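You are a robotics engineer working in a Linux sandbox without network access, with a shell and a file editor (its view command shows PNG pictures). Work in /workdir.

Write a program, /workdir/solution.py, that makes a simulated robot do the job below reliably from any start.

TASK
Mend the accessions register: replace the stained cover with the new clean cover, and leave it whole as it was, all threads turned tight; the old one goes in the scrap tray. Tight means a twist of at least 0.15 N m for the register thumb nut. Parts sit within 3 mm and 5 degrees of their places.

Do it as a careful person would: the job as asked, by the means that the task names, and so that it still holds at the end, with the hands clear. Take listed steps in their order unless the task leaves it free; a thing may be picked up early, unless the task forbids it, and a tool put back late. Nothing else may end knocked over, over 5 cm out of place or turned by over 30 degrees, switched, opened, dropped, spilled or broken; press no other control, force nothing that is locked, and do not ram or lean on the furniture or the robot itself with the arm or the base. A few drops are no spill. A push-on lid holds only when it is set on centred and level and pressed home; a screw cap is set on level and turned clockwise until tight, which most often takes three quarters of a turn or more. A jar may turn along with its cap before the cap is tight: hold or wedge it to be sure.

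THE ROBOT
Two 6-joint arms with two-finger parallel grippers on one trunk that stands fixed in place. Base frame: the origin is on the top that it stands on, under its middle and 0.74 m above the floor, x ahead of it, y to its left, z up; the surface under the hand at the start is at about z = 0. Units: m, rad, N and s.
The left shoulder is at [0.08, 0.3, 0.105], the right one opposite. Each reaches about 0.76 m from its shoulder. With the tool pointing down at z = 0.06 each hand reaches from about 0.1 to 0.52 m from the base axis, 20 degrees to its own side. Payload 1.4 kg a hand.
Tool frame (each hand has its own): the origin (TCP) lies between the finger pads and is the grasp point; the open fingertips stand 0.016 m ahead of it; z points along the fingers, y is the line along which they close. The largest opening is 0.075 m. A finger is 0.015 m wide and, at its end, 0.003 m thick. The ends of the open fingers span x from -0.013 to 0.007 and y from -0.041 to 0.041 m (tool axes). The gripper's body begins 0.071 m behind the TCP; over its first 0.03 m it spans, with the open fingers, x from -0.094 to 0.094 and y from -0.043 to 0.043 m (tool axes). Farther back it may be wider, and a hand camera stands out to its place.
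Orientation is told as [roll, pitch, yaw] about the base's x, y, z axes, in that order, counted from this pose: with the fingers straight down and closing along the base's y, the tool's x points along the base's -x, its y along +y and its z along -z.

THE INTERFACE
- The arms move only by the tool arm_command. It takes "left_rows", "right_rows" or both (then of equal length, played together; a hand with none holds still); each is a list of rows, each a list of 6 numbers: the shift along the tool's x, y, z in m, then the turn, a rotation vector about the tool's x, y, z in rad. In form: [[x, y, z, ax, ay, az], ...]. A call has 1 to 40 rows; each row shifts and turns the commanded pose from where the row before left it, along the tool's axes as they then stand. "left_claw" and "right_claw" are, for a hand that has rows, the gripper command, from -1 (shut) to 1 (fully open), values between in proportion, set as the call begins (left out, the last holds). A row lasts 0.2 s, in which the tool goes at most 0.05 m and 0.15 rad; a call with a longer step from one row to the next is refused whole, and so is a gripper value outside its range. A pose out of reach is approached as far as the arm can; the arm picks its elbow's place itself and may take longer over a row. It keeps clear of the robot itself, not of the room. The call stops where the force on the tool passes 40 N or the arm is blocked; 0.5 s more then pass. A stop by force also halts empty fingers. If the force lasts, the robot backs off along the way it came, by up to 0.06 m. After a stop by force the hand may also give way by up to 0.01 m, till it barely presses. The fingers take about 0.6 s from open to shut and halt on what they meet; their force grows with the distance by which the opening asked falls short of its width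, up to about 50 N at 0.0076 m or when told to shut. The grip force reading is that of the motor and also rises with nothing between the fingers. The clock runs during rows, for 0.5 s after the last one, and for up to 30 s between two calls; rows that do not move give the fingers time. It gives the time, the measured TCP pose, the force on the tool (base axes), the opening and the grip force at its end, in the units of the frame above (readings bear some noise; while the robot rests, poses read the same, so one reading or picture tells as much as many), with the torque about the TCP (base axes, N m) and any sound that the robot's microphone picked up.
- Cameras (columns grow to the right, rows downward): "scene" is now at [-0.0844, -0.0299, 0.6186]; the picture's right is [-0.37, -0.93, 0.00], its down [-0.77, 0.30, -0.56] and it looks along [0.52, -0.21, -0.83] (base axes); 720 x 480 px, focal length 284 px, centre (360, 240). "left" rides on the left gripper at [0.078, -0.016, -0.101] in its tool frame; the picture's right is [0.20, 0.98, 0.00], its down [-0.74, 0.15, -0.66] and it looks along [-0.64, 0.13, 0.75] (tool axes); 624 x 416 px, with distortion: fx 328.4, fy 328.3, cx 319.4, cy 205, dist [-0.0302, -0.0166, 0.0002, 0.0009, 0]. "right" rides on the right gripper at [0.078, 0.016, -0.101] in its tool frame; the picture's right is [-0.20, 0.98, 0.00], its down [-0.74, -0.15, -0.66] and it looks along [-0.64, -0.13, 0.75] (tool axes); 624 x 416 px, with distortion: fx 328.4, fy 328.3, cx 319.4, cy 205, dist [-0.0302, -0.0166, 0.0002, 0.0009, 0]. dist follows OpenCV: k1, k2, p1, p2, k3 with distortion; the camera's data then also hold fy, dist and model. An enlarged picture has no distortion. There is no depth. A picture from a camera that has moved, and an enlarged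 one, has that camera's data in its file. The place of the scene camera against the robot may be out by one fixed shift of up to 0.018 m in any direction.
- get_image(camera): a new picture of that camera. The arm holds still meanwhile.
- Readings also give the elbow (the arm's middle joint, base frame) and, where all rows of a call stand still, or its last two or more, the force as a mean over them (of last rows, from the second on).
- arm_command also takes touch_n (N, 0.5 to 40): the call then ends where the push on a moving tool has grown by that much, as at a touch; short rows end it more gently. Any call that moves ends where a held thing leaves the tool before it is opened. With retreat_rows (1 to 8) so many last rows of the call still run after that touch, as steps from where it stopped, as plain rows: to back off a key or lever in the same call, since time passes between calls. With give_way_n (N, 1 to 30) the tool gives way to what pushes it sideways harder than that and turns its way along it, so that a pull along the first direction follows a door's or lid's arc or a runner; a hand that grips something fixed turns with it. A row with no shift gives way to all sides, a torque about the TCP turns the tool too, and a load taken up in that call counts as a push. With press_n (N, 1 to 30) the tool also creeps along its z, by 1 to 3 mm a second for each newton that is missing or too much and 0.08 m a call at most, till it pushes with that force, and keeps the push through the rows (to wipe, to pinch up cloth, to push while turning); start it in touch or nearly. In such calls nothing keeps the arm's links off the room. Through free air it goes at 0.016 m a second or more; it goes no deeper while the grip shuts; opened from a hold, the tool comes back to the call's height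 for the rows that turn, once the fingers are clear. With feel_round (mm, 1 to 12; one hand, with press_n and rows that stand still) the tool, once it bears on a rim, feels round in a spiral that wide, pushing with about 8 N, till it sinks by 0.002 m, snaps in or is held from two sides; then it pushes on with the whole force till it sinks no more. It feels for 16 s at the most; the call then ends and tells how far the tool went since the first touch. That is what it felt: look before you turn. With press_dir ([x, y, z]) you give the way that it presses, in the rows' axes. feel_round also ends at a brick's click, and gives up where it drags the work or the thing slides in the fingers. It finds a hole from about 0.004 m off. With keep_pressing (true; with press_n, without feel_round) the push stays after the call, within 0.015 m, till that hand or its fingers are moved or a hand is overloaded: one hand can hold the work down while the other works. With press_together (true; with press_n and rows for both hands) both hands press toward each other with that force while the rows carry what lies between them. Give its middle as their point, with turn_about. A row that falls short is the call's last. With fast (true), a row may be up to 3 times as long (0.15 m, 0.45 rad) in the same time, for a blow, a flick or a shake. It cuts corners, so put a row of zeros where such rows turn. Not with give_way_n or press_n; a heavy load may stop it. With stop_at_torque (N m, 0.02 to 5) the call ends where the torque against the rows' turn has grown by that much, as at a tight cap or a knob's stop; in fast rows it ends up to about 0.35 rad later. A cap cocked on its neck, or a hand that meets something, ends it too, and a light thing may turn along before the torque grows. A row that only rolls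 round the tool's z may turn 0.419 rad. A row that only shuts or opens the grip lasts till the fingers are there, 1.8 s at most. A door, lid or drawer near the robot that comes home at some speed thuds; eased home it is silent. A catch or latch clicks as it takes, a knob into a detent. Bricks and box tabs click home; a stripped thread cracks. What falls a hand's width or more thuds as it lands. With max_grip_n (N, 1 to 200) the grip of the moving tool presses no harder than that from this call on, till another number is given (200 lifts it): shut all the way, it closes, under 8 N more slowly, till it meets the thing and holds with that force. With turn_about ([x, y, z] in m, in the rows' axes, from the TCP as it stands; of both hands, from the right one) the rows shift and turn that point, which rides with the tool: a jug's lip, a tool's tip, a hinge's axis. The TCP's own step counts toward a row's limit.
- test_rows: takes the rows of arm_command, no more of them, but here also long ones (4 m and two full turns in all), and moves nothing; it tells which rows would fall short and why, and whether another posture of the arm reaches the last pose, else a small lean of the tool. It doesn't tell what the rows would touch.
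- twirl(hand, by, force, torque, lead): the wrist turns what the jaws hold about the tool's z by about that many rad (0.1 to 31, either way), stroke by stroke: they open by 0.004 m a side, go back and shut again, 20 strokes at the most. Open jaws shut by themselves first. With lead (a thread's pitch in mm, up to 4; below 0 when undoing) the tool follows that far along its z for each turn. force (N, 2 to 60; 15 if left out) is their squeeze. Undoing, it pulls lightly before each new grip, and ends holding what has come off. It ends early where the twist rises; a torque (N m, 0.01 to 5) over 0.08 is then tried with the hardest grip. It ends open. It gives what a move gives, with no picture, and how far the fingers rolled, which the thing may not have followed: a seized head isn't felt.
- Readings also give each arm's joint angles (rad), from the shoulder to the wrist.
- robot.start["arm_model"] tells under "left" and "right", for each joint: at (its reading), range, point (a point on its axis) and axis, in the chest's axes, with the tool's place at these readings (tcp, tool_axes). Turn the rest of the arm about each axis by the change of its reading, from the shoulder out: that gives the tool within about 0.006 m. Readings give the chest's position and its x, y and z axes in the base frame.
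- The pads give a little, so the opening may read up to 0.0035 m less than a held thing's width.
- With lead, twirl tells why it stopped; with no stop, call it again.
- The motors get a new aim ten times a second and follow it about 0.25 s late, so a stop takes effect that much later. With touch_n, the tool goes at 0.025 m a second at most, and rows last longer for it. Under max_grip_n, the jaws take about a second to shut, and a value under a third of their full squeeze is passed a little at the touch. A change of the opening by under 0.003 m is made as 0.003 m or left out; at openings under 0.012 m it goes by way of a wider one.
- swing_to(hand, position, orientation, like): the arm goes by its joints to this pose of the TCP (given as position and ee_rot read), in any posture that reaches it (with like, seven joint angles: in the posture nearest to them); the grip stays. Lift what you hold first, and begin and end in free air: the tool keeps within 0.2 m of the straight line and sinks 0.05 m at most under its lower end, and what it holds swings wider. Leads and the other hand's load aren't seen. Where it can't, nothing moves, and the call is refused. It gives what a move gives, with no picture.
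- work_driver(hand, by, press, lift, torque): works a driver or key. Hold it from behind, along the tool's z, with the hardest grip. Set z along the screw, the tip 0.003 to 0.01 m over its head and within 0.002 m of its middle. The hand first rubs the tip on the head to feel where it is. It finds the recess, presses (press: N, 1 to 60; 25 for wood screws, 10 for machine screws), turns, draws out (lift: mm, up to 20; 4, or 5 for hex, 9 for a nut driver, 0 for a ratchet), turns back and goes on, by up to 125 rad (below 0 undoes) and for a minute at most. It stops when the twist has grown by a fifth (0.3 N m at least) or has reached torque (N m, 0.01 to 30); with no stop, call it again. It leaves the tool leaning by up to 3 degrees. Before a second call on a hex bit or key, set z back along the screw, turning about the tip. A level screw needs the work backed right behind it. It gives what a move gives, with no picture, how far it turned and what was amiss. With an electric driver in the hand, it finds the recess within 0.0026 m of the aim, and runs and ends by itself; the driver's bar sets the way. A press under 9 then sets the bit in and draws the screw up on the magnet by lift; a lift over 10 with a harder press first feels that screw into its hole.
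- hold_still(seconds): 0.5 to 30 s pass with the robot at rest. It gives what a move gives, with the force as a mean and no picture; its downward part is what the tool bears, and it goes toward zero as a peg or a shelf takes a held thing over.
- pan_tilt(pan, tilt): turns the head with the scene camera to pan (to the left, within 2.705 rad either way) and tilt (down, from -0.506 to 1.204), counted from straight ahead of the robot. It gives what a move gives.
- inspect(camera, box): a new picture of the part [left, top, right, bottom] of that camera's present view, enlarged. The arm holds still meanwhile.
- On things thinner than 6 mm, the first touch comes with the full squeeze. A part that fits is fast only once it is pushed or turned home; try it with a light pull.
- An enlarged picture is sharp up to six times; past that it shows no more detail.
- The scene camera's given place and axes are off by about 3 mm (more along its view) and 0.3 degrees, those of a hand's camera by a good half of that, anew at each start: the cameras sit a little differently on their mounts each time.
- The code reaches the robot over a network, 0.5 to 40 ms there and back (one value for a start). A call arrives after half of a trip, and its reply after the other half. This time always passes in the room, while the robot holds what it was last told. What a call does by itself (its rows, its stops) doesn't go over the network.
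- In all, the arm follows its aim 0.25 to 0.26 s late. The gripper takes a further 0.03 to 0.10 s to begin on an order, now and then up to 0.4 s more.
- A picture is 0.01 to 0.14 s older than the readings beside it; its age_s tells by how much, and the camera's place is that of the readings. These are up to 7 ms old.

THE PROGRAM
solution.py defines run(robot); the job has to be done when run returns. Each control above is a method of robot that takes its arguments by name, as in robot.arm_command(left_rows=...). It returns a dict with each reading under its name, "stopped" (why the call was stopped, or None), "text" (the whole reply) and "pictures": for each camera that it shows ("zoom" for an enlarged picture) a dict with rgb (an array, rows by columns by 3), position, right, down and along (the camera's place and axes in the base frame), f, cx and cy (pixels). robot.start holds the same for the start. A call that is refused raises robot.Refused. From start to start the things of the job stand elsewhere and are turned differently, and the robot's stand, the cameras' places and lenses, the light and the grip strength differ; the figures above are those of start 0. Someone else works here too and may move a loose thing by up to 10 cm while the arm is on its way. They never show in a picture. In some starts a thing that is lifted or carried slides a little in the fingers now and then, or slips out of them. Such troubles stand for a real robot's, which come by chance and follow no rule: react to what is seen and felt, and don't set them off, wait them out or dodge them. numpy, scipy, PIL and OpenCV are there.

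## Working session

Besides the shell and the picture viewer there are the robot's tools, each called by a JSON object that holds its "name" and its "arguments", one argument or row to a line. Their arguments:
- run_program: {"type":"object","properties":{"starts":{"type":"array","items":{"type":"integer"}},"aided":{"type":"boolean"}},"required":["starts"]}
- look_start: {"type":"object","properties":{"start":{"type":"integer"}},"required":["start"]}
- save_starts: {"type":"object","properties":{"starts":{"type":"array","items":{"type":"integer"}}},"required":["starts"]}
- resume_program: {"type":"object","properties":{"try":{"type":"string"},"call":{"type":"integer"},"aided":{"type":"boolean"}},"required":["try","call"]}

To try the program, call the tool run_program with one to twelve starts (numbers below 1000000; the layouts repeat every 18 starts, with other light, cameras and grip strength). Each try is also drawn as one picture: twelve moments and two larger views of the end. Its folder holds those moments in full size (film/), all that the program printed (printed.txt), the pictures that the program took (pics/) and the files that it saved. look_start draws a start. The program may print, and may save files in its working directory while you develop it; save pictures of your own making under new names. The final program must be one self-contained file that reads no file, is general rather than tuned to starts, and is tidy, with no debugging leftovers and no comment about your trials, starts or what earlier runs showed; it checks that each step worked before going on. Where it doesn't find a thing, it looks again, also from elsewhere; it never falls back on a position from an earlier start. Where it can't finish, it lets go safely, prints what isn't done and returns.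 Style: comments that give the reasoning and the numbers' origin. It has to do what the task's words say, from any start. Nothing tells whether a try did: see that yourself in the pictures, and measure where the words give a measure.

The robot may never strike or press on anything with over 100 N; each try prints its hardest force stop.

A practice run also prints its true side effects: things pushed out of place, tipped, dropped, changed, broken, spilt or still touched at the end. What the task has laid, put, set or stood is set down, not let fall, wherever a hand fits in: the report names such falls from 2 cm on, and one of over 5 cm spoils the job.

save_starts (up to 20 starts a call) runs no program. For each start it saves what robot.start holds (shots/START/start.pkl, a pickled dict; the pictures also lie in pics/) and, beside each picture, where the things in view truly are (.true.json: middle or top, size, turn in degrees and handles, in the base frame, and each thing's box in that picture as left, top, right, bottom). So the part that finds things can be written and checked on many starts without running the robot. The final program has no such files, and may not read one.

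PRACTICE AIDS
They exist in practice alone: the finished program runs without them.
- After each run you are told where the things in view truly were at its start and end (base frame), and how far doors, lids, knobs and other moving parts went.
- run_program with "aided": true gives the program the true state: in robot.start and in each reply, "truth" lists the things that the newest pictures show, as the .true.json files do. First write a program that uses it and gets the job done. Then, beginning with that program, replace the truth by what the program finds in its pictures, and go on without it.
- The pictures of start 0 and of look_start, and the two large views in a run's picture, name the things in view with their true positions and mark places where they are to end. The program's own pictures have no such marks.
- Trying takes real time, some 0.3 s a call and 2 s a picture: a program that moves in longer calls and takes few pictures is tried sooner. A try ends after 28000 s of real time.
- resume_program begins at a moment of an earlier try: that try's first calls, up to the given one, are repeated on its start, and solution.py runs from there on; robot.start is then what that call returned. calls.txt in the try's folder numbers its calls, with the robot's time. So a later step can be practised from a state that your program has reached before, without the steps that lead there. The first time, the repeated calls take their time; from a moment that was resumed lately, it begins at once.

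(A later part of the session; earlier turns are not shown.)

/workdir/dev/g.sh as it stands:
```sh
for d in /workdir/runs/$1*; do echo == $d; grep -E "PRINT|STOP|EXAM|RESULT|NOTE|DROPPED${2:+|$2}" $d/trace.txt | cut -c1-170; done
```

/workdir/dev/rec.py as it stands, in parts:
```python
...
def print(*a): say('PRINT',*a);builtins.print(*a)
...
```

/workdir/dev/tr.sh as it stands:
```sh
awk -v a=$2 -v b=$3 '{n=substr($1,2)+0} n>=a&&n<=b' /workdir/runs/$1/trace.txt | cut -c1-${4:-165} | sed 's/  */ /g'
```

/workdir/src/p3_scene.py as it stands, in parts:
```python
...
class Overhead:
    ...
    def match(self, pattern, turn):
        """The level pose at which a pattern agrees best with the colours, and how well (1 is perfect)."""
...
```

```bash
cd /workdir && bash dev/tr.sh 040_start13 326 392 | head -120
```

```text
[326 684] STOP stopped in row 14 (left hand): the force on the tool changed by as much as was asked; the commanded pose now l
[327 685] mv l 16 T tcp [334.7 214.5 38. ] miss [ 0.9 -0.2 19.6] [ 0 -24 -51 74 0 0] w 50.400 F [-1.9 0.9 -0.4] Mz 0.060
[330 690] mv l 5 tcp [333.7 215.1 82.5] miss [-1. 0.5 -3.8] [-1 17 -4 7 0 0] w 50.500 F [ 0.3 -0.2 -2.1] Mz 0.020
[330 690] > release
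[332 694] mv r 4 tcp [292. 70.4 80.9] miss [-0.8 -1.8 -5.4] [-1 13 -4 11 -1 -2] w 0.000 F [ 0. -0.2 -2.3] Mz -0.040
[332 694] > survey 
[333 698] mv l 17 tcp [255.3 297.6 282.1] miss [0.5 1.3 1.5] [ -3 -3 -2 -4 -2 -23] w 50.500 F [ 0.3 -0.4 -3.7] Mz -0.060
[334 699] mv r 1 tcp [291.7 69.3 83.4] miss [-0.3 -1. -2.9] [-2 1 8 -5 -3 0] w 0.000 F [ 0.1 0.4 -2.9] Mz -0.030
[335 704] mv r 20 tcp [ 255.9 -309.2 277. ] miss [0.7 0.1 4.9] [ 0 6 -24 9 -1 -1] w 0.000 F [-0.4 1.5 -3. ] Mz -0.080
[338 706] fit register_edges OK 311 0.990 [ 4.7 1.1 -0.6] [ 0.2 -0.4 -1.1]
[339 706] fit cover_edges OK 348 0.810 [ 4. -0.5 -6. ] [0. 0.1 0.2]
[339 706] SURVEY stain est [177 -96 12] -137 t0 true [184 -88 11] -137.0 t0; clean est [370 124 29] -147 t0 true [375 130 29] -147.0 t0;
[339 706] > stand_up thumb nut
[339 706] > examine thumb nut
[341 715] mv l 16 tcp [337.4 213.2 84.5] miss [ 0.1 -0.8 -0.5] [ 2 4 -2 3 -3 -13] w 75.000 F [0.4 1.1 2.3] Mz 0.070
[343 720] mv l 19 tcp [337. 213.1 83.4] miss [-0.4 -0.8 -1.6] [ 5 7 -1 0 1 -11] w 75.000 F [ 2.4 -1.5 0.4] Mz -0.080
[344 720] EXAM from [337. 214. 8.] to [335.8 212.9 7.7] tilt 1 true [([345, 255, 7], 0), ([342, 220, 7], 0)]
[345 720] fit nut_edges OK 100 1.000 [1.1 3.3 2.9] [-0.1 0.1 -0.1]
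[345 720] > hold
[345 720] > release
[346 737] mv l 16 tcp [254. 297.7 281.5] miss [-0.6 1.9 1. ] [ -7 -3 -1 0 0 -12] w 75.000 F [ 0.4 -1.3 -2.9] Mz 0.050
[348 746] mv r 29 tcp [317.9 85.9 110.1] miss [-1.7 -5.3 -1.9] [-3 0 8 17 1 -2] w 74.900 F [-3. -5.6 -2.1] Mz -0.060
[349 746] fit register_edges OK 290 0.990 [-0.8 0.8 0.9] [ 0. 1.5 -1. ]
[351 757] mv r 22 tcp [330.1 26.6 77.3] miss [-0.4 -1.2 -3.6] [-2 2 9 -6 -2 -1] w 0.000 F [2.8 4.6 1. ] Mz -0.040
[352 759] mv r 3 tcp [330.1 27. 50.9] miss [-0.4 -0.6 -2. ] [ 0 6 -2 5 0 -1] w 0.000 F [1.3 0. 2.3] Mz 0.020
[353 761] mv r 4 T tcp [329.7 26.1 42.2] miss [-0.7 -1.4 6.3] [ 8 -6 -13 26 21 1] w 0.000 F [-0.8 1.7 8.6] Mz 0.020
[354 763] > pick_nut thumb nut
[354 763] > approach left thumb nut 0.052
[356 769] mv l 16 tcp [336.9 215.9 84.4] miss [ 0.2 -1.5 -0.6] [ 3 5 -4 2 -4 -3] w 51.900 F [-0.1 0.4 1.5] Mz 0.030
[357 769] fit nut_edges OK 82 0.830 [-3.3 0.2 0.3] [-0. -0.1 -0. ]
[358 771] mv l 3 tcp [334.7 214. 38.4] miss [-0.2 -1.3 0.6] [ 5 2 -5 5 1 4] w 51.900 F [0.6 0.5 1.1] Mz -0.040
[359 771] fit nut_edges OK 89 0.830 [ 0.3 -0.2 0.9] [ 0.1 -0. -0. ]
[360 773] mv l 2 tcp [334. 216.1 27.1] miss [-1.5 0.9 7.5] [ 0 -9 -19 36 3 2] w 51.900 F [ 0.5 -1.3 9. ] Mz -0.020
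[361 774] mv l 1 tcp [333.9 215.8 26.6] miss [-1.6 0.6 6.9] [ 1 -12 -13 29 2 1] w 51.800 F [-0.3 -0.8 14.4] Mz -0.010
[362 776] mv l 1 tcp [333.9 215.9 26.4] miss [-1.6 0.7 6.6] [ 0 -11 -12 28 2 2] w 51.700 F [-2.1 -1.7 16.8] Mz 0.010
[363 777] mv l 1 tcp [334. 216. 26.2] miss [-1.5 0.8 6.4] [ -1 -12 -11 26 0 1] w 51.700 F [-1.7 -1.4 20.1] Mz -0.050
[364 778] mv l 1 tcp [334.1 215.8 26. ] miss [-1.4 0.6 6.2] [ 1 -14 -8 22 2 1] w 51.700 F [ 0.5 -0.5 22.8] Mz 0.000
[364 778] > take left thumb nut 0.024 50
[366 780] fit nut_edges OK 50 0.600 [ 0.2 -1.7 -1.1] [ 0.1 0. -0.1]
[367 784] mv l 13 tcp [335.3 213.7 39.8] miss [ 3.2 -5.7 -27.9] [ -1 27 74 -122 -27 -3] w 23.200 F [ 0.5 0.6 -6.1] Mz 0.070
[367 784] > start_nut 1
[367 784] > carry left 
[367 784] > move_load left 
[368 789] mv l 20 tcp [463.3 156.4 53.4] miss [ -6.9 11.6 -26.9] [ -9 8 102 -50 22 -4] w 23.200 F [ 7.4 -1.6 -3.7] Mz 0.010
[369 789] fit nut_edges OK 49 0.580 [ 0. -0.1 0.1] [0. 0. 0.]
[369 789] fit nut_edges OK 66 0.780 [ 0. -0.7 1.3] [3.4 0.7 0.6]
[370 789] fit register_edges FAIL 5 0.020 [ 1. -0.1 0.1] [ 0. 0.1 -0.1]
[370 789] load in register [-91.9 28.3 8.4] tilt 5.900
[370 789] fit register_edges FAIL 8 0.050 [1.3 1.7 1.2] [-0. 0.8 -1. ]
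[370 789] load in register [-91.9 28.3 8.4] tilt 5.900
[370 789] PRINT Trouble: the register is not where it was
[370 789] > start_afresh
[370 789] > set_down left
[371 789] fit nut_edges OK 66 0.810 [-0. -0. 0.1] [0. 0. 0.]
[371 789] fit nut_edges OK 70 0.860 [ 0.3 -0.2 0.7] [0.3 0.4 0.4]
[372 794] mv l 8 tcp [461.8 158.6 65.2] miss [ -0.9 -0.1 -16.6] [ 2 -1 68 -59 3 -7] w 23.200 F [ 7.8 -4.2 -2.5] Mz 0.060
[372 794] > park_nut
[373 794] > carry left 
[373 794] > move_load left 
[374 799] mv l 16 tcp [453.8 283.3 60. ] miss [17.4 -8.5 -0.6] [ 7 -13 15 -87 -31 5] w 23.200 F [ 5.7 -0.9 -0.1] Mz -0.020
[375 799] fit nut_edges OK 63 0.820 [ 0. -0. 0.1] [0. 0. 0.]
[375 799] fit nut_edges OK 71 0.910 [ 0.3 -0.1 0.9] [-0.1 0.7 0.7]
[375 799] > put_down left 0.052
[376 802] mv l 6 T tcp [449.8 285. 22.8] miss [13.5 -6.8 -3.7] [ 7 10 -7 -51 -22 2] w 23.200 F [-0.1 -0.9 1.3] Mz 0.050
[377 804] mv l 6 T tcp [448.9 284.8 22.6] miss [12.5 -7. 3.2] [ 8 -4 -12 -36 -21 3] w 23.200 F [ 5.7 -0.4 0.8] Mz 0.020
[378 804] fit nut_edges OK 74 0.930 [ 0.1 -0. 0. ] [0. 0. 0.]
[378 804] fit nut_edges OK 74 0.950 [ 0.4 -0.1 0.1] [0.2 0.8 0.7]
[381 810] mv l 6 tcp [468.6 280.5 91.8] miss [11.8 0.3 5.5] [ -2 -14 -1 -46 0 -1] w 52.400 F [-0.7 -0.2 -2. ] Mz 0.010
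[382 810] fit nut_edges OK 81 0.780 [-2.9 0.1 -0.4] [-0.1 -0.1 -0. ]
[382 810] > release
[384 814] mv r 4 tcp [339. 19.2 87.4] miss [ 1.2 -0.4 1.1] [-3 -7 6 -9 -1 0] w 0.000 F [-1.5 0. -2.7] Mz -0.030
[384 814] > survey 
[385 820] mv l 22 tcp [248.6 297. 279.7] miss [-6. 0.8 -1.1] [-27 -40 34 -14 -31 -11] w 52.400 F [ 1.2 -1.4 3.2] Mz -0.070
[386 827] mv r 22 tcp [ 253.5 -307.1 271.7] miss [-0.5 1.7 -0.3] [ 8 -4 4 -2 0 3] w 0.000 F [0.3 1.9 2. ] Mz 0.030
[389 828] fit register_edges OK 308 0.980 [-1.6 1.2 -1.3] [0.2 1. 1.2]
[390 828] fit cover_edges OK 347 0.800 [ 4. -0.5 -6. ] [0. 0.1 0.2]
[390 828] SURVEY stain est [177 -96 12] -137 t0 true [184 -88 11] -137.0 t0; clean est [434 66 29] 174 t0 true [439 73 29] 175.0 t0;
[390 828] > hold
[390 828] > release
[390 828] PRINT Trouble: a thumb nut is out of reach
[390 828] > start_afresh
[391 833] > release
[391 833] > survey 
```

```bash
cd /workdir && python - <<'E'
import pickle,numpy as np
L=pickle.load(open('runs/040_start13/log.pkl','rb'))['log']
for e in L:
    if 320<=e['n']<=395 and e['r'].get('truth'):
        print(e['n'],e['name'],round(e['r'].get('time',0)),[(t['name'][:8],np.round(t['centre'],3).tolist(),t['yaw']) for t in e['r']['truth'] if 'centre' in t and ('regis' in t['name'] or 'nut' in t['name'])])
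E
```

```text
320 arm_command 673 [('accessio', [0.376, 0.13, 0.023], -147.0), ('register', [0.345, 0.255, 0.007], -31.0), ('register', [0.281, 0.236, 0.007], -59.0), ('register', [0.632, -0.024, 0.133], -135.0)]
321 inspect 0 [('accessio', [0.376, 0.13, 0.023], -147.0), ('register', [0.345, 0.255, 0.007], -31.0), ('register', [0.281, 0.236, 0.007], -59.0), ('register', [0.632, -0.024, 0.133], -135.0)]
322 arm_command 676 [('accessio', [0.376, 0.13, 0.023], -147.0), ('register', [0.345, 0.255, 0.007], -31.0), ('register', [0.281, 0.236, 0.035], -59.0), ('register', [0.632, -0.024, 0.133], -135.0)]
323 arm_command 679 [('accessio', [0.376, 0.13, 0.023], -147.0), ('register', [0.345, 0.255, 0.007], -31.0), ('register', [0.342, 0.22, 0.054], -78.0), ('register', [0.632, -0.024, 0.133], -135.0)]
324 arm_command 680 [('accessio', [0.376, 0.13, 0.023], -147.0), ('register', [0.345, 0.255, 0.007], -31.0), ('register', [0.342, 0.22, 0.007], -78.0), ('register', [0.632, -0.024, 0.133], -135.0)]
325 inspect 0 [('accessio', [0.376, 0.13, 0.023], -147.0), ('register', [0.345, 0.255, 0.007], -31.0), ('register', [0.342, 0.22, 0.007], -78.0), ('register', [0.632, -0.024, 0.133], -135.0)]
326 arm_command 684 [('accessio', [0.376, 0.13, 0.023], -147.0), ('register', [0.345, 0.255, 0.007], -31.0), ('register', [0.342, 0.22, 0.007], -78.0), ('register', [0.632, -0.024, 0.133], -135.0)]
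327 hold_still 685 [('accessio', [0.376, 0.13, 0.023], -147.0), ('register', [0.345, 0.255, 0.007], -31.0), ('register', [0.342, 0.22, 0.007], -78.0), ('register', [0.632, -0.024, 0.133], -135.0)]
328 arm_command 686 [('accessio', [0.376, 0.13, 0.023], -147.0), ('register', [0.345, 0.255, 0.007], -31.0), ('register', [0.342, 0.22, 0.007], -78.0), ('register', [0.632, -0.024, 0.133], -135.0)]
329 arm_command 688 [('accessio', [0.376, 0.13, 0.023], -147.0), ('register', [0.345, 0.255, 0.007], -31.0), ('register', [0.342, 0.22, 0.007], -78.0), ('register', [0.632, -0.024, 0.133], -135.0)]
330 arm_command 690 [('accessio', [0.376, 0.13, 0.023], -147.0), ('register', [0.345, 0.255, 0.007], -31.0), ('register', [0.342, 0.22, 0.007], -78.0), ('register', [0.632, -0.024, 0.133], -135.0)]
331 arm_command 692 [('accessio', [0.376, 0.13, 0.023], -147.0), ('register', [0.345, 0.255, 0.007], -31.0), ('register', [0.342, 0.22, 0.007], -78.0), ('register', [0.632, -0.024, 0.133], -135.0)]
332 arm_command 694 [('accessio', [0.376, 0.13, 0.023], -147.0), ('register', [0.345, 0.255, 0.007], -31.0), ('register', [0.342, 0.22, 0.007], -78.0), ('register', [0.632, -0.024, 0.133], -135.0)]
333 arm_command 698 [('accessio', [0.376, 0.13, 0.023], -147.0), ('register', [0.345, 0.255, 0.007], -31.0), ('register', [0.342, 0.22, 0.007], -78.0), ('register', [0.632, -0.024, 0.133], -135.0)]
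334 arm_command 699 [('accessio', [0.376, 0.13, 0.023], -147.0), ('register', [0.345, 0.255, 0.007], -31.0), ('register', [0.342, 0.22, 0.007], -78.0), ('register', [0.632, -0.024, 0.133], -135.0)]
335 arm_command 704 [('accessio', [0.376, 0.13, 0.023], -147.0), ('register', [0.345, 0.255, 0.007], -31.0), ('register', [0.342, 0.22, 0.007], -78.0)]
336 pan_tilt 706 [('accessio', [0.376, 0.13, 0.023], -147.0), ('register', [0.345, 0.255, 0.007], -31.0), ('register', [0.342, 0.22, 0.007], -78.0)]
337 get_image 0 [('accessio', [0.376, 0.13, 0.023], -147.0), ('register', [0.345, 0.255, 0.007], -31.0), ('register', [0.342, 0.22, 0.007], -78.0)]
338 inspect 0 [('accessio', [0.376, 0.13, 0.023], -147.0), ('register', [0.345, 0.255, 0.007], -31.0), ('register', [0.342, 0.22, 0.007], -78.0)]
339 inspect 0 [('accessio', [0.376, 0.13, 0.023], -147.0), ('register', [0.345, 0.255, 0.007], -31.0), ('register', [0.342, 0.22, 0.007], -78.0)]
340 arm_command 711 [('accessio', [0.376, 0.13, 0.023], -147.0), ('register', [0.345, 0.255, 0.007], -31.0), ('register', [0.342, 0.22, 0.007], -78.0)]
341 arm_command 715 [('accessio', [0.376, 0.13, 0.023], -147.0), ('register', [0.345, 0.255, 0.007], -31.0), ('register', [0.342, 0.22, 0.007], -78.0), ('register', [0.632, -0.024, 0.133], -135.0)]
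342 inspect 0 [('accessio', [0.376, 0.13, 0.023], -147.0), ('register', [0.345, 0.255, 0.007], -31.0), ('register', [0.342, 0.22, 0.007], -78.0), ('register', [0.632, -0.024, 0.133], -135.0)]
343 arm_command 720 [('accessio', [0.376, 0.13, 0.023], -147.0), ('register', [0.345, 0.255, 0.007], -31.0), ('register', [0.342, 0.22, 0.007], -78.0), ('register', [0.632, -0.024, 0.133], -135.0)]
344 inspect 0 [('accessio', [0.376, 0.13, 0.023], -147.0), ('register', [0.345, 0.255, 0.007], -31.0), ('register', [0.342, 0.22, 0.007], -78.0), ('register', [0.632, -0.024, 0.133], -135.0)]
345 inspect 0 [('accessio', [0.376, 0.13, 0.023], -147.0), ('register', [0.345, 0.255, 0.007], -31.0), ('register', [0.342, 0.22, 0.007], -78.0), ('register', [0.632, -0.024, 0.133], -135.0)]
346 arm_command 737 [('accessio', [0.376, 0.13, 0.023], -147.0), ('register', [0.345, 0.255, 0.007], -31.0), ('register', [0.342, 0.22, 0.007], -78.0)]
347 arm_command 739 [('accessio', [0.376, 0.13, 0.023], -147.0), ('register', [0.345, 0.255, 0.007], -31.0), ('register', [0.342, 0.22, 0.007], -78.0)]
348 arm_command 746 [('accessio', [0.376, 0.13, 0.023], -147.0), ('register', [0.345, 0.255, 0.007], -31.0), ('register', [0.342, 0.22, 0.007], -78.0), ('register', [0.632, -0.024, 0.133], -135.0)]
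349 get_image 0 [('accessio', [0.376, 0.13, 0.023], -147.0), ('register', [0.345, 0.255, 0.007], -31.0), ('register', [0.342, 0.22, 0.007], -78.0), ('register', [0.632, -0.024, 0.133], -135.0)]
350 arm_command 752 [('accessio', [0.376, 0.13, 0.023], -147.0), ('register', [0.345, 0.255, 0.007], -31.0), ('register', [0.342, 0.22, 0.007], -78.0), ('register', [0.632, -0.024, 0.133], -135.0)]
351 arm_command 757 [('accessio', [0.376, 0.13, 0.023], -147.0), ('register', [0.345, 0.255, 0.007], -31.0), ('register', [0.342, 0.22, 0.007], -78.0), ('register', [0.632, -0.024, 0.133], -135.0)]
352 arm_command 759 [('accessio', [0.376, 0.13, 0.023], -147.0), ('register', [0.345, 0.255, 0.007], -31.0), ('register', [0.342, 0.22, 0.007], -78.0), ('register', [0.632, -0.024, 0.133], -135.0)]
353 arm_command 761 [('accessio', [0.376, 0.13, 0.023], -147.0), ('register', [0.345, 0.255, 0.007], -31.0), ('register', [0.342, 0.22, 0.007], -78.0), ('register', [0.632, -0.024, 0.133], -135.0)]
354 arm_command 763 [('accessio', [0.376, 0.13, 0.023], -147.0), ('register', [0.345, 0.255, 0.007], -31.0), ('register', [0.342, 0.22, 0.007], -78.0), ('register', [0.632, -0.024, 0.133], -135.0)]
355 arm_command 765 [('accessio', [0.376, 0.13, 0.023], -147.0), ('register', [0.345, 0.255, 0.007], -31.0), ('register', [0.342, 0.22, 0.007], -78.0), ('register', [0.632, -0.024, 0.133], -135.0)]
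356 arm_command 769 [('accessio', [0.376, 0.13, 0.023], -147.0), ('register', [0.345, 0.255, 0.007], -31.0), ('register', [0.342, 0.22, 0.007], -78.0), ('register', [0.632, -0.024, 0.133], -135.0)]
357 inspect 0 [('accessio', [0.376, 0.13, 0.023], -147.0), ('register', [0.345, 0.255, 0.007], -31.0), ('register', [0.342, 0.22, 0.007], -78.0), ('register', [0.632, -0.024, 0.133], -135.0)]
358 arm_command 771 [('accessio', [0.376, 0.13, 0.023], -147.0), ('register', [0.345, 0.255, 0.007], -31.0), ('register', [0.342, 0.22, 0.007], -78.0), ('register', [0.632, -0.024, 0.133], -135.0)]
359 inspect 0 [('accessio', [0.376, 0.13, 0.023], -147.0), ('register', [0.345, 0.255, 0.007], -31.0), ('register', [0.342, 0.22, 0.007], -78.0), ('register', [0.632, -0.024, 0.133], -135.0)]
360 arm_command 773 [('accessio', [0.376, 0.13, 0.023], -147.0), ('register', [0.345, 0.255, 0.007], -31.0), ('register', [0.342, 0.22, 0.007], -78.0), ('register', [0.632, -0.024, 0.133], -135.0)]
361 arm_command 774 [('accessio', [0.376, 0.13, 0.023], -147.0), ('register', [0.345, 0.255, 0.007], -31.0), ('register', [0.342, 0.22, 0.007], -78.0), ('register', [0.632, -0.024, 0.133], -135.0)]
362 arm_command 776 [('accessio', [0.376, 0.13, 0.023], -147.0), ('register', [0.345, 0.255, 0.007], -31.0), ('register', [0.342, 0.22, 0.007], -78.0), ('register', [0.632, -0.024, 0.133], -135.0)]
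363 arm_command 777 [('accessio', [0.376, 0.13, 0.023], -147.0), ('register', [0.345, 0.255, 0.007], -31.0), ('register', [0.342, 0.22, 0.007], -78.0), ('register', [0.632, -0.024, 0.133], -135.0)]
364 arm_command 778 [('accessio', [0.376, 0.13, 0.023], -147.0), ('register', [0.345, 0.255, 0.007], -31.0), ('register', [0.342, 0.22, 0.007], -78.0), ('register', [0.632, -0.024, 0.133], -135.0)]
365 arm_command 780 [('accessio', [0.376, 0.13, 0.023], -147.0), ('register', [0.345, 0.255, 0.007], -31.0), ('register', [0.341, 0.221, 0.007], -73.0), ('register', [0.632, -0.024, 0.133], -135.0)]
366 inspect 0 [('accessio', [0.376, 0.13, 0.023], -147.0), ('register', [0.345, 0.255, 0.007], -31.0), ('register', [0.341, 0.221, 0.007], -73.0), ('register', [0.632, -0.024, 0.133], -135.0)]
367 arm_command 784 [('accessio', [0.376, 0.13, 0.023], -147.0), ('register', [0.345, 0.255, 0.007], -31.0), ('register', [0.345, 0.213, 0.023], -73.0), ('register', [0.632, -0.024, 0.133], -135.0)]
368 arm_command 789 [('accessio', [0.44, 0.074, 0.023], 175.0), ('register', [0.345, 0.255, 0.007], -31.0), ('register', [0.469, 0.158, 0.035], -105.0), ('register', [0.642, -0.035, 0.133], -133.0)]
369 inspect 0 [('accessio', [0.44, 0.074, 0.023], 175.0), ('register', [0.345, 0.255, 0.007], -31.0), ('register', [0.469, 0.158, 0.035], -105.0), ('register', [0.642, -0.035, 0.133], -133.0)]
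370 get_image 0 [('accessio', [0.44, 0.074, 0.023], 175.0), ('register', [0.345, 0.255, 0.007], -31.0), ('register', [0.469, 0.158, 0.035], -105.0), ('register', [0.642, -0.035, 0.133], -133.0)]
371 inspect 0 [('accessio', [0.44, 0.074, 0.023], 175.0), ('register', [0.345, 0.255, 0.007], -31.0), ('register', [0.47, 0.158, 0.035], -105.0), ('register', [0.643, -0.035, 0.133], -133.0)]
372 arm_command 794 [('accessio', [0.439, 0.074, 0.023], 175.0), ('register', [0.345, 0.255, 0.007], -31.0), ('register', [0.468, 0.156, 0.047], -106.0), ('register', [0.643, -0.035, 0.133], -133.0)]
373 get_image 0 [('accessio', [0.439, 0.074, 0.023], 175.0), ('register', [0.345, 0.255, 0.007], -31.0), ('register', [0.468, 0.156, 0.047], -106.0), ('register', [0.643, -0.035, 0.133], -133.0)]
374 arm_command 799 [('accessio', [0.439, 0.074, 0.023], 175.0), ('register', [0.345, 0.255, 0.007], -31.0), ('register', [0.466, 0.285, 0.044], -18.0), ('register', [0.643, -0.035, 0.133], -133.0)]
375 inspect 0 [('accessio', [0.439, 0.074, 0.023], 175.0), ('register', [0.345, 0.255, 0.007], -31.0), ('register', [0.466, 0.285, 0.044], -18.0), ('register', [0.643, -0.035, 0.133], -133.0)]
376 arm_command 802 [('accessio', [0.439, 0.074, 0.023], 175.0), ('register', [0.345, 0.255, 0.007], -31.0), ('register', [0.461, 0.287, 0.008], -18.0), ('register', [0.643, -0.035, 0.133], -133.0)]
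377 arm_command 804 [('accessio', [0.439, 0.074, 0.023], 175.0), ('register', [0.345, 0.255, 0.007], -31.0), ('register', [0.461, 0.287, 0.007], -18.0), ('register', [0.643, -0.035, 0.133], -133.0)]
378 inspect 0 [('accessio', [0.439, 0.074, 0.023], 175.0), ('register', [0.345, 0.255, 0.007], -31.0), ('register', [0.461, 0.287, 0.007], -18.0), ('register', [0.643, -0.035, 0.133], -133.0)]
379 arm_command 806 [('accessio', [0.439, 0.074, 0.023], 175.0), ('register', [0.345, 0.255, 0.007], -31.0), ('register', [0.461, 0.287, 0.007], -18.0), ('register', [0.643, -0.035, 0.133], -133.0)]
380 arm_command 808 [('accessio', [0.439, 0.074, 0.023], 175.0), ('register', [0.345, 0.255, 0.007], -31.0), ('register', [0.461, 0.287, 0.007], -18.0), ('register', [0.643, -0.035, 0.133], -133.0)]
381 arm_command 810 [('accessio', [0.439, 0.074, 0.023], 175.0), ('register', [0.345, 0.255, 0.007], -31.0), ('register', [0.461, 0.287, 0.007], -18.0), ('register', [0.643, -0.035, 0.133], -133.0)]
382 inspect 0 [('accessio', [0.439, 0.074, 0.023], 175.0), ('register', [0.345, 0.255, 0.007], -31.0), ('register', [0.461, 0.287, 0.007], -18.0), ('register', [0.643, -0.035, 0.133], -133.0)]
383 arm_command 812 [('accessio', [0.439, 0.074, 0.023], 175.0), ('register', [0.345, 0.255, 0.007], -31.0), ('register', [0.461, 0.287, 0.007], -18.0), ('register', [0.643, -0.035, 0.133], -133.0)]
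384 arm_command 814 [('accessio', [0.439, 0.074, 0.023], 175.0), ('register', [0.345, 0.255, 0.007], -31.0), ('register', [0.461, 0.287, 0.007], -18.0), ('register', [0.643, -0.035, 0.133], -133.0)]
385 arm_command 820 [('accessio', [0.439, 0.074, 0.023], 175.0), ('register', [0.345, 0.255, 0.007], -31.0), ('register', [0.461, 0.287, 0.007], -18.0), ('register', [0.643, -0.035, 0.133], -133.0)]
386 arm_command 827 [('accessio', [0.439, 0.074, 0.023], 175.0), ('register', [0.345, 0.255, 0.007], -31.0), ('register', [0.461, 0.287, 0.007], -18.0)]
387 pan_tilt 828 [('accessio', [0.439, 0.074, 0.023], 175.0), ('register', [0.345, 0.255, 0.007], -31.0), ('register', [0.461, 0.287, 0.007], -18.0)]
388 get_image 0 [('accessio', [0.439, 0.074, 0.023], 175.0), ('register', [0.345, 0.255, 0.007], -31.0), ('register', [0.461, 0.287, 0.007], -18.0)]
389 inspect 0 [('accessio', [0.439, 0.074, 0.023], 175.0), ('register', [0.345, 0.255, 0.007], -31.0), ('register', [0.461, 0.287, 0.007], -18.0)]
390 inspect 0 [('accessio', [0.439, 0.074, 0.023], 175.0), ('register', [0.345, 0.255, 0.007], -31.0), ('register', [0.461, 0.287, 0.007], -18.0)]
391 arm_command 833 [('accessio', [0.439, 0.074, 0.023], 175.0), ('register', [0.345, 0.255, 0.007], -31.0), ('register', [0.461, 0.287, 0.007], -18.0)]
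392 pan_tilt 834 [('accessio', [0.439, 0.074, 0.023], 175.0), ('register', [0.345, 0.255, 0.007], -31.0), ('register', [0.461, 0.287, 0.007], -18.0)]
393 get_image 0 [('accessio', [0.439, 0.074, 0.023], 175.0), ('register', [0.345, 0.255, 0.007], -31.0), ('register', [0.461, 0.287, 0.007], -18.0)]
394 inspect 0 [('accessio', [0.439, 0.074, 0.023], 175.0), ('register', [0.345, 0.255, 0.007], -31.0), ('register', [0.461, 0.287, 0.007], -18.0)]
395 inspect 0 [('accessio', [0.439, 0.074, 0.023], 175.0), ('register', [0.345, 0.255, 0.007], -31.0), ('register', [0.461, 0.287, 0.007], -18.0)]
```

```bash
cd /workdir && python - <<'E'
import glob,re,numpy as np
rows=[]
for f in sorted(glob.glob('runs/03[3-9]*/trace.txt')+glob.glob('runs/04*/trace.txt')):
    for l in open(f):
        m=re.match(r'\[(\d+) \d+\]\s+mv (\w) (\d+) (F?) (T?) tcp \[(.*?)\] miss \[(.*?)\] \[(.*?)\] w (\S+) F \[(.*?)\]',l)
        if m and not m[4] and not m[5]:
            rows.append((f[5:-10],int(m[1]),int(m[3]),np.array(m[6].split(),float),np.array(m[7].split(),float),np.array(m[10].split(),float)))
F=np.array([r[5] for r in rows]);M=np.array([r[4] for r in rows])
print(len(rows),np.percentile(F[:,2],[1,5,50,95,99,99.5]))
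for r in rows:
    if r[5][2]>6.5 : print(r[0],r[1],r[2],r[3],r[4],r[5])
print('big misses')
for r in rows:
    if np.linalg.norm(r[4])>12 : print(r[0],r[1],r[2],r[3],r[4],r[5])
E
```

```text
3237 [-3.8   -3.3    0.2    2.8    5.1    7.864]
035_start118 225 1 [290.9  93.6  43.5] [-1.7 -0.4  1.7] [-0.1  1.8  7.7]
035_start24 198 1 [431.8 167.8  42.9] [-1.1  0.2  2.4] [1.7 2.4 8.9]
035_start24 199 1 [432.  168.   42.7] [-0.9  0.4  2.2] [0.9 1.9 9.6]
036_start119 150 1 [294.8 180.4  43.3] [-2.4  1.3  1.6] [1.1 1.6 7.9]
036_start119 151 1 [295.1 180.6  43.3] [-2.1  1.6  1.6] [-1.6  1.7  7.2]
038_start0 96 2 [175.3  31.6  17.3] [-1.7  3.3 -0.7] [-1.5  3.8  8.1]
038_start0 97 1 [175.3  31.6  17.4] [-1.6  3.3 -0.6] [-0.2  3.5  7.2]
038_start0 98 1 [176.4  32.   17.3] [-0.6  3.7 -0.6] [-2.   3.7  7. ]
038_start9 97 1 [343.2 284.7  22.1] [0.3 0.2 3.7] [4.4 1.2 9. ]
038_start9 141 1 [188.3 132.7  22.5] [-0.6  0.7  4.9] [2.1 1.7 8.7]
038_start9 142 1 [188.9 133.1  22.6] [0.  1.1 5. ] [-1.  -1.6 11.1]
038_start9 143 1 [188.3 132.6  22.5] [-0.6  0.6  4.8] [ 1.4 -0.9 13. ]
040_start110 175 1 [340.8 105.5  42.9] [-0.6 -0.5  1.1] [2.  1.9 7.5]
040_start110 512 1 [219.7  91.3  21.1] [-1.6  2.6  1.3] [ 0.7 -3.9  8.3]
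040_start110 513 1 [219.   91.   20.8] [-2.4  2.3  1. ] [ 0.  -2.1  8.2]
040_start13 360 2 [334.  216.1  27.1] [-1.5  0.9  7.5] [ 0.5 -1.3  9. ]
040_start13 361 1 [333.9 215.8  26.6] [-1.6  0.6  6.9] [-0.3 -0.8 14.4]
040_start13 362 1 [333.9 215.9  26.4] [-1.6  0.7  6.6] [-2.1 -1.7 16.8]
040_start13 363 1 [334.  216.   26.2] [-1.5  0.8  6.4] [-1.7 -1.4 20.1]
040_start13 364 1 [334.1 215.8  26. ] [-1.4  0.6  6.2] [ 0.5 -0.5 22.8]
040_start9 160 1 [336.4 211.5  43.3] [-2.   0.2  2.8] [-1.1  1.7 11.1]
040_start9 161 1 [336.6 211.7  43.1] [-1.8  0.4  2.6] [-2.8  1.1 11.6]
big misses
035_start112 171 28 [ 360.7 -366.    57.7] [  3.2   3.2 -12.1] [ 5.6 -1.6  0.1]
035_start24 31 2 [378.4 205.5  80.5] [-17.9 -20.3  -5.8] [ 0.7 -0.8 -2.2]
035_start24 35 25 [225.2 307.4 337.9] [-6.6 -6.4 11.3] [ 1.2  2.  -2.7]
035_start24 42 9 [226.2 302.8 340.4] [ -5.5 -11.1  13.8] [ 1.4  1.5 -1.2]
035_start24 172 20 [465.1 134.7  65.3] [ -0.7   1.  -12.3] [ 4.2 -2.   2.6]
036_start122 67 10 [177.4 116.2  62.3] [14.2  6.3 10.1] [ 0.4  0.1 -0.3]
036_start124 207 22 [387.9 204.1  91.8] [ -4.2 116.3  -2.8] [ 0.4 -0.2  0.5]
037_start9 8 27 [350.8  80.3 115.6] [10.5 16.5  3.6] [-5.3 -7.5 -4.6]
038_start9 8 27 [352.6  81.2 118.7] [12.3 17.4  6.7] [-3.2 -5.  -2.8]
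038_start9 145 9 [188.  142.6  29.7] [  1.4  -2.8 -17.1] [ 1.3 -3.5 -0.3]
038_start9 166 2 [113.2  89.2  47.7] [ 0.2 -2.4 21.6] [ 0.5 -1.2  1.9]
038_start9 168 2 [113.2  89.2  47.7] [ 0.2 -2.4 21.6] [0.9 0.7 1.6]
038_start9 170 2 [113.2  89.2  47.7] [ 0.2 -2.4 21.6] [ 1.1 -0.8  1.9]
038_start9 172 2 [113.2  89.2  47.7] [ 0.2 -2.4 21.6] [ 0.5 -0.3  2.7]
038_start9 174 2 [113.2  89.2  47.7] [ 0.2 -2.4 21.6] [0.4 0.9 1.6]
038_start9 233 7 [97.  99.4 30. ] [  1.3   3.1 -16.8] [ 0.5  3.6 -2. ]
038_start9 236 5 [97.  99.4 30. ] [  3.7   1.8 -16.8] [ 0.8  2.7 -1.7]
038_start9 281 29 [88.3 99.1 82.2] [-169.7 -213.3 -190.3] [-0.1  1.6 -0.7]
038_start9 283 29 [88.2 99.1 82.3] [-169.8 -213.3 -190.3] [-0.8  0.9 -1.3]
039_start9 8 27 [350.5  79.7 118.9] [10.2 15.9  6.9] [-0.9 -2.  -0.8]
040_start1 196 21 [ 336.1 -360.8   57.2] [  4.7   3.9 -11.5] [ 4.5  0.  -0.6]
040_start1 371 23 [431.1 177.7  73. ] [  1.1  -1.4 -12. ] [-4.8  2.2 -1.3]
040_start122 262 26 [333.2  90.   79.9] [ 42.  418.8  10. ] [-0.4 -0.2  0.1]
040_start13 367 13 [335.3 213.7  39.8] [  3.2  -5.7 -27.9] [ 0.5  0.6 -6.1]
040_start13 368 20 [463.3 156.4  53.4] [ -6.9  11.6 -26.9] [ 7.4 -1.6 -3.7]
040_start13 372 8 [461.8 158.6  65.2] [ -0.9  -0.1 -16.6] [ 7.8 -4.2 -2.5]
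040_start13 374 16 [453.8 283.3  60. ] [17.4 -8.5 -0.6] [ 5.7 -0.9 -0.1]
040_start13 381 6 [468.6 280.5  91.8] [11.8  0.3  5.5] [-0.7 -0.2 -2. ]
040_start9 10 27 [352.3  82.3 115.4] [12.  18.5  3.4] [-3.6 -6.3 -3.4]
040_start9 201 7 [417.8  29.7  90. ] [ 9.7 12.7  5.4] [ 0.8  0.9 -1.5]
040_start9 202 12 [336.2 138.7  92.6] [-8.1 -9.9 -6.9] [2.7 6.6 1.1]
040_start9 221 27 [422.   30.6  91.2] [ 9.  12.3 -2.2] [-4.9 -5.5 -3.2]
```

```bash
cd /workdir && grep -l "register is not where" runs/*/trace.txt; bash dev/g.sh 040_start6 'SURVEY|=====' | head -30; ls runs/040_start6 | grep -E "x|views"
```

```text
runs/015_start20/trace.txt
runs/026_start20/trace.txt
runs/027_start20/trace.txt
runs/032_start24/trace.txt
runs/036_start125/trace.txt
runs/040_start13/trace.txt
== /workdir/runs/040_start6
[0 0] ===== find_things
[7 16] ===== draw_near_new_cover
[8 17] ===== take_nuts_off
[74 179] DROPPED thumb nut 2 7
[74 179] PRINT Trouble: the thumb nut has slipped or was stopped on its way
[76 183] STOP stopped in row 15 (left hand): the force on the tool changed by as much as was asked; the commanded pose now l
[96 230] SURVEY stain est [382  79  29] -131 t0 true ? ? t?; clean est [324 428   7] -45 t0 true ? ? t?;
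[101 241] EXAM from [410. 193.  38.] to [410.1 192.6  38.4] tilt 0 true [([401, 195, 66], 0), ([460, 125, 42], 0)]
[101 241] PRINT Trouble: a thumb nut cannot be made out
[116 309] SURVEY stain est [382  79  29] -131 t0 true ? ? t?; clean est [324 428   7] -45 t0 true ? ? t?;
[121 320] EXAM from [410. 193.  38.] to [410.1 192.6  38.4] tilt 0 true [([401, 195, 66], 0), ([460, 125, 42], 0)]
[121 320] PRINT Trouble: a thumb nut cannot be made out
[135 385] SURVEY stain est [382  79  29] -131 t0 true ? ? t?; clean est [324 428   7] -45 t0 true ? ? t?;
[140 397] EXAM from [410. 193.  38.] to [410.1 192.6  38.4] tilt 0 true [([401, 195, 66], 0), ([460, 125, 42], 0)]
[140 397] PRINT Trouble: a thumb nut cannot be made out
[154 462] SURVEY stain est [382  79  29] -131 t0 true ? ? t?; clean est [324 428   7] -45 t0 true ? ? t?;
[159 473] EXAM from [410. 193.  38.] to [410.1 192.6  38.4] tilt 0 true [([401, 195, 66], 0), ([460, 125, 42], 0)]
[159 473] PRINT Trouble: a thumb nut cannot be made out
[173 539] SURVEY stain est [382  79  29] -131 t0 true ? ? t?; clean est [324 428   7] -45 t0 true ? ? t?;
[178 550] EXAM from [410. 193.  38.] to [410.1 192.6  38.4] tilt 0 true [([401, 195, 66], 0), ([460, 125, 42], 0)]
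[178 550] PRINT Trouble: a thumb nut cannot be made out
[192 616] SURVEY stain est [382  79  29] -131 t0 true ? ? t?; clean est [324 428   7] -45 t0 true ? ? t?;
[197 627] EXAM from [410. 193.  38.] to [410.1 192.6  38.4] tilt 0 true [([401, 195, 66], 0), ([460, 125, 42], 0)]
[197 627] PRINT Trouble: a thumb nut cannot be made out
[211 693] SURVEY stain est [382  79  29] -131 t0 true ? ? t?; clean est [324 428   7] -45 t0 true ? ? t?;
[216 704] EXAM from [410. 193.  38.] to [410.1 192.6  38.4] tilt 0 true [([401, 195, 66], 0), ([460, 125, 42], 0)]
[216 704] PRINT Trouble: a thumb nut cannot be made out
[216 704] PRINT eback (most recent call last):
calls.txt
printed.txt
trace.txt
views101.pkl
views121.pkl
views140.pkl
views159.pkl
views178.pkl
views197.pkl
views216.pkl
x101.jpg
x121.jpg
x140.jpg
x159.jpg
x178.jpg
x197.jpg
x216.jpg
```

View /workdir/runs/040_start6/x101.jpg

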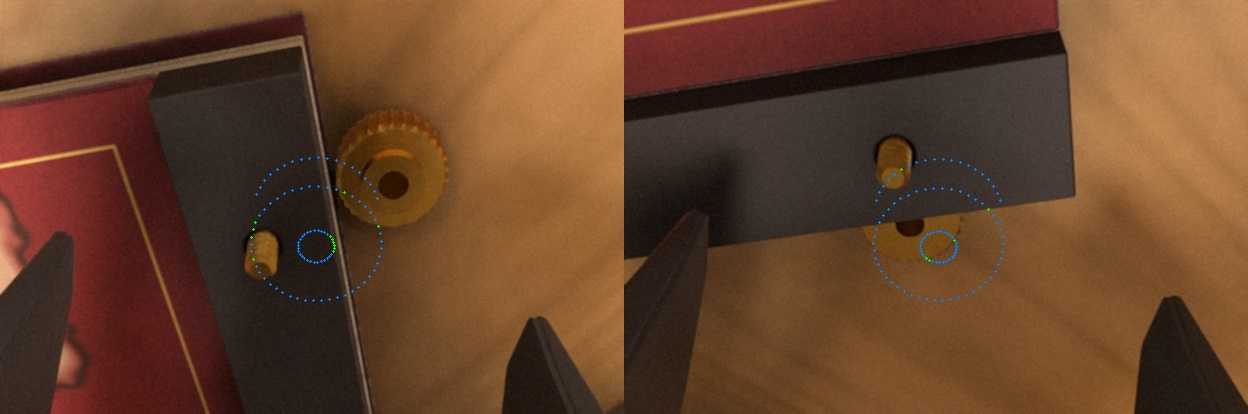

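```bash
cd /workdir && bash dev/tr.sh 040_start6 70 101 | head -50; python - <<'E'
import pickle,numpy as np
L=pickle.load(open('runs/040_start6/log.pkl','rb'))['log']
p=None
for e in L:
    if 68<=e['n']<=102 and e['r'].get('truth'):
        q=[(np.round(t['centre'],3).tolist(),t['tilt']) for t in e['r']['truth'] if 'centre' in t and ('nut' in t['name'])]
        if q!=p: print(e['n'],e['name'],q)
        p=q
E
cat src/p2*.py | sed -n '150,271p'
```

```text
[70 176] mv l 20 tcp [406.1 177. 81.3] miss [ 1.2 -1. 2.5] [ 1 -2 -8 2 -2 0] w 23.800 F [-2.6 2.2 -1. ] Mz 0.060
[71 176] fit nut_edges OK 66 0.790 [ 0.2 -1.4 1.6] [ 0. -0. -0.]
[71 176] fit nut_edges OK 68 0.850 [ 0.3 -1.5 2.1] [0. 0.3 0.2]
[71 176] > park_nut
[72 176] > carry left 
[72 176] > move_load left 
[73 178] mv l 2 tcp [410.1 193.5 81.3] miss [1. 2.3 0.1] [-5 -3 3 -5 4 -3] w 23.800 F [ 4.5 -2.7 1.1] Mz 0.030
[74 179] DROPPED thumb nut 2 7
[74 179] PRINT Trouble: the thumb nut has slipped or was stopped on its way
[74 179] > start_afresh
[74 179] > set_down left
[75 179] fit nut_edges FAIL 5 0.050 [ 0. -0.4 0.5] [ 0. -0. -0.]
[75 179] fit nut_edges FAIL 7 0.070 [ 1.2 -1.1 -0.2] [-0.4 -0.3 -0.3]
[76 183] STOP stopped in row 15 (left hand): the force on the tool changed by as much as was asked; the commanded pose now l
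[77 184] mv l 20 T tcp [408.1 192.9 52.4] miss [-1.9 -0.6 30.5] [ 2 -30 -78 112 -2 0] w 49.700 F [ 0.1 -0.5 3.9] Mz 0.020
[80 189] mv l 3 tcp [408.5 193.3 83.2] miss [-0. -0.6 -3.1] [ 2 12 -4 3 0 0] w 52.600 F [ 0.1 0.2 -2.2] Mz -0.040
[80 189] > release
[82 193] mv r 4 tcp [322.1 5.2 82.9] miss [-0.9 -0.8 -3.4] [ 1 11 -5 10 0 -1] w 0.000 F [ 1.5 -0.4 -2.7] Mz 0.000
[82 193] > survey 
[83 198] mv l 20 tcp [268.3 301.1 272.7] miss [-0.9 2.8 0.4] [-14 -9 6 -5 -1 -5] w 52.600 F [0.3 0.1 1.6] Mz -0.070
[84 203] mv r 20 tcp [ 269.7 -305.5 279.5] miss [0.7 0.4 0.7] [-3 0 -2 -3 -7 -7] w 0.000 F [ 0.1 1.1 -1.3] Mz 0.040
[87 204] fit register_edges OK 297 0.940 [ 5.3 -0.8 0.7] [ 0.1 -2.1 -2.4]
[88 204] fit cover_edges OK 367 0.970 [ 0.5 -1.9 -2. ] [0. 0.2 0. ]
[89 212] mv l 13 tcp [228.7 411.6 272.3] miss [-1.2 3.8 -0. ] [-13 -2 4 -9 8 1] w 52.600 F [ 1.4 -1.8 -1.4] Mz 0.030
[90 216] mv r 14 tcp [ 233.9 -190.9 280.4] miss [-0.6 -2.8 1.6] [-12 -6 -3 5 -4 -4] w 0.000 F [ 0.6 -1. 0. ] Mz 0.050
[93 223] mv l 24 tcp [238.7 181.7 270.8] miss [-1.2 -3.9 -1.5] [11 5 3 -2 -5 20] w 52.600 F [-0.6 1.3 -3.7] Mz -0.040
[94 229] mv r 23 tcp [ 230.6 -424.2 274.2] miss [-0.4 -1.6 -4.6] [ 9 13 6 5 26 22] w 0.000 F [ 0.2 2. -0.5] Mz -0.040
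[96 230] SURVEY stain est [382 79 29] -131 t0 true ? ? t?; clean est [324 428 7] -45 t0 true ? ? t?;
[96 230] > stand_up thumb nut
[96 230] > examine thumb nut
[98 236] mv l 19 tcp [409.1 190.2 85. ] miss [-0.9 -2.4 -0. ] [ 6 4 -6 7 -2 -1] w 74.800 F [-4.4 2.3 -0.8] Mz 0.010
[100 241] mv l 19 tcp [408.7 191. 83.1] miss [-1.4 -1.6 -1.9] [ 4 1 7 -4 -2 -1] w 74.800 F [ 4. 0.2 -0.2] Mz -0.060
[101 241] EXAM from [410. 193. 38.] to [410.1 192.6 38.4] tilt 0 true [([401, 195, 66], 0), ([460, 125, 42], 0)]
[101 241] PRINT Trouble: a thumb nut cannot be made out
[101 241] > start_afresh
68 get_image [([0.397, 0.181, 0.06], 1), ([0.46, 0.125, 0.042], 0)]
69 arm_command [([0.397, 0.181, 0.064], 1), ([0.46, 0.125, 0.042], 0)]
70 arm_command [([0.399, 0.18, 0.067], 1), ([0.46, 0.125, 0.042], 0)]
71 inspect [([0.399, 0.181, 0.067], 1), ([0.46, 0.125, 0.042], 0)]
73 arm_command [([0.401, 0.195, 0.066], 0), ([0.46, 0.125, 0.042], 0)]


def finger_edges(eye, width):
    """The dark fingers against whatever is behind them, in the tool's frame."""
    edges = []
    for side in (-1, 1):
        corners = (FINGER_OUTLINE + (0, width / 2, 0)) * (1, side, 1)
        edges += [line(start, end, side * np.cross(eye - start, end - start), TO_BRIGHTER, 0.002)
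                  for start, end in zip(corners, corners[1:])]
    return np.vstack(edges)


def find_edges(view, frame, edges, reach):
    """Seek each sample's edge across its direction, up to that many pixels to either side."""
    points = place(frame, edges[:, :3])
    pixels = view.pixels(points)
    along = view.pixels(place(frame, edges[:, :3] + 1e-4 * edges[:, 3:6])) - pixels
    along /= norm(along, axis=1)[:, None] + 1e-12
    across = np.c_[-along[:, 1], along[:, 0]]
    outward = ((view.pixels(place(frame, edges[:, :3] + 1e-4 * edges[:, 6:9])) - pixels) * across).sum(1)
    across *= np.sign(outward)[:, None]
    offsets = np.arange(-reach - 5, reach + 6)
    track = pixels[:, None] + offsets[:, None] * across[:, None]
    profile = np.mean([view.colours(track + shift * along[:, None]) for shift in (-1.5, 0, 1.5)], 0)
    # The square root evens out the grain between dark and bright places.
    profile = np.sqrt(profile + 4)
    signal = (profile * edges[:, None, 9:12]).sum(-1)
    half_line = max(1.0, 5 * np.median(abs(outward)))          # 0.5 mm, in pixels
    response = np.choose(edges[:, 12:].astype(int), [
        2.5 * gaussian_filter1d(signal, 1.0, order=1),
        -2 * half_line ** 2 * gaussian_filter1d(signal, half_line, order=2),
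        2.5 * norm(gaussian_filter1d(profile, 1.2, axis=1, order=1), axis=-1)])[:, 4:-4]
    before, here, after = response[:, :-2], response[:, 1:-1], response[:, 2:]
    score = np.where((here >= before) & (here > after), here, 0) * (1 - 0.5 * (offsets[5:-5] / reach) ** 2)
    best = np.arange(len(edges)), score.argmax(1)
    bend = np.minimum(before[best] - 2 * here[best] + after[best], -1e-9)
    shift = np.clip(best[1] - reach + 0.5 * (before[best] - after[best]) / bend, -reach, reach)
    found = pixels + shift[:, None] * across
    seen = (points[:, 2] > 0.02) & view.shows(pixels)
    return found, across, seen, seen & view.shows(found) & (score[best] > 0.45)


class Fit:
    """The pose in the camera's frame at which a model's edges lie best on a picture.

    The doubt is the covariance of the shift and turn away from the guess. It holds the fit
    wherever the visible edges don't, and tells how far to seek.
    """

    def __init__(self, view, model, guess, doubt, tries=1):
        starts = np.random.default_rng(0).multivariate_normal(np.zeros(6), doubt, tries)
        starts[0] = 0
        blur = np.sqrt(np.trace(doubt[:3, :3]) + 0.05 ** 2 * np.trace(doubt[3:, 3:]))
        widest = np.clip(1.5 * blur * view.focal[0] / norm(guess[:3, 3]), 5, 20)
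        reaches = [reach for reach in (20, 14, 10, 7, 5, 3, 3) if reach <= widest]
        results = [self.descend(view, model, guess, inv(doubt), twist, reaches) for twist in starts]
        self.merit, self.twist, self.doubt, matched, seen = max(results, key=lambda result: result[0])
        self.pose = nudged(guess, self.twist)
        # Lengthwise and crosswise edges must both agree, or a thing that has been pushed along
        # one of its sides would pass.
        self.matched = len(matched)
        self.share = min((matched[:, 6:8] ** 2).sum(0) / np.maximum((seen[:, 6:8] ** 2).sum(0), 12))
        self.convincing = self.matched >= 35 and self.share > 0.4

    @staticmethod
    def descend(view, model, guess, prior, twist, reaches):
        for reach in reaches:
            frame = nudged(guess, twist)
            edges = model(inv(frame)[:3, 3])
            found, across, seen, sharp = find_edges(view, frame, edges, reach)
            found, across = found[sharp], across[sharp]
            for step in range(5):
                frame = nudged(guess, twist)
                points = place(frame, edges[sharp, :3])
                miss = ((view.pixels(points) - found) * across).sum(1)
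                slope = across * view.focal / points[:, 2:]
                slope = np.c_[slope, -(slope * points[:, :2]).sum(1) / points[:, 2]]
                jacobian = np.c_[slope, np.cross(points - frame[:3, 3], slope)]
                # Stray edges fade out as the scale shrinks. Neighbouring samples share their
                # errors, so three of them count as one.
                scale = max(0.6 * reach / (1 + 0.6 * step), 0.7)
                weight = 1 / (3 * scale ** 2 * (1 + (miss / scale) ** 2) ** 2)
                certainty = jacobian.T @ (jacobian * weight[:, None]) + prior
                twist = twist - np.linalg.solve(certainty, jacobian.T @ (weight * miss) + prior @ twist)
        merit = np.sum(1 / (1 + miss ** 2)) - twist @ prior @ twist
        return merit, twist, inv(certainty), edges[sharp][abs(miss) < 1.5], edges[seen]


def fit_in_base(view, model, guess, doubt, tries):
    """A fit whose poses and doubts are all in the base frame."""
    axes = np.kron(np.eye(2), view.pose[:3, :3])
    fit = Fit(view, model, inv(view.pose) @ guess, axes.T @ doubt @ axes, tries)
    fit.pose, fit.doubt = view.pose @ fit.pose, axes @ fit.doubt @ axes.T
    return fit


def fit_fallen_nut(views, middle):
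    """The pose of a nut that may lie any way up, or None. From one side a tilted disc passes for its mirror image."""
    attitudes = [spin(axis) for tilt, count in ((0, 1), (0.6, 5), (np.pi / 2, 10), (np.pi - 0.6, 5), (np.pi, 1))
                 for axis in ring(0 * UP, tilt, count)]
    arm_doubt = np.diag(np.repeat([0.002, 0.03], 3) ** 2)          # between one view and the next

    def in_both(found, shift, views):
        doubt, merit = np.diag(np.repeat([shift, 0.25], 3) ** 2), 0
        for view in views:
            fit = fit_in_base(view, nut_edges, found, doubt, tries=10)
            found, doubt, merit = fit.pose, fit.doubt + arm_doubt, merit + fit.merit
        return merit, found

    # A round's best pose, even if wrong, tells better where the middle is. The right one has a merit of 95 to 170.
    most, best = 0, None
    for shift in (0.008, 0.004, 0.004, 0.003, 0.003, 0.002):
        views = views[::-1]
        guesses = [pose(middle, axes) @ pose(-NUT_MIDDLE * UP) for axes in attitudes]
        merit, found = max((in_both(guess, shift, views) for guess in guesses), key=lambda result: result[0])
        if merit < 1.05 * most and most > 95:
            break
        if merit > most:
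            most, best = merit, found
        middle = place(found, NUT_MIDDLE * UP)
    return best if most > 80 else None
```

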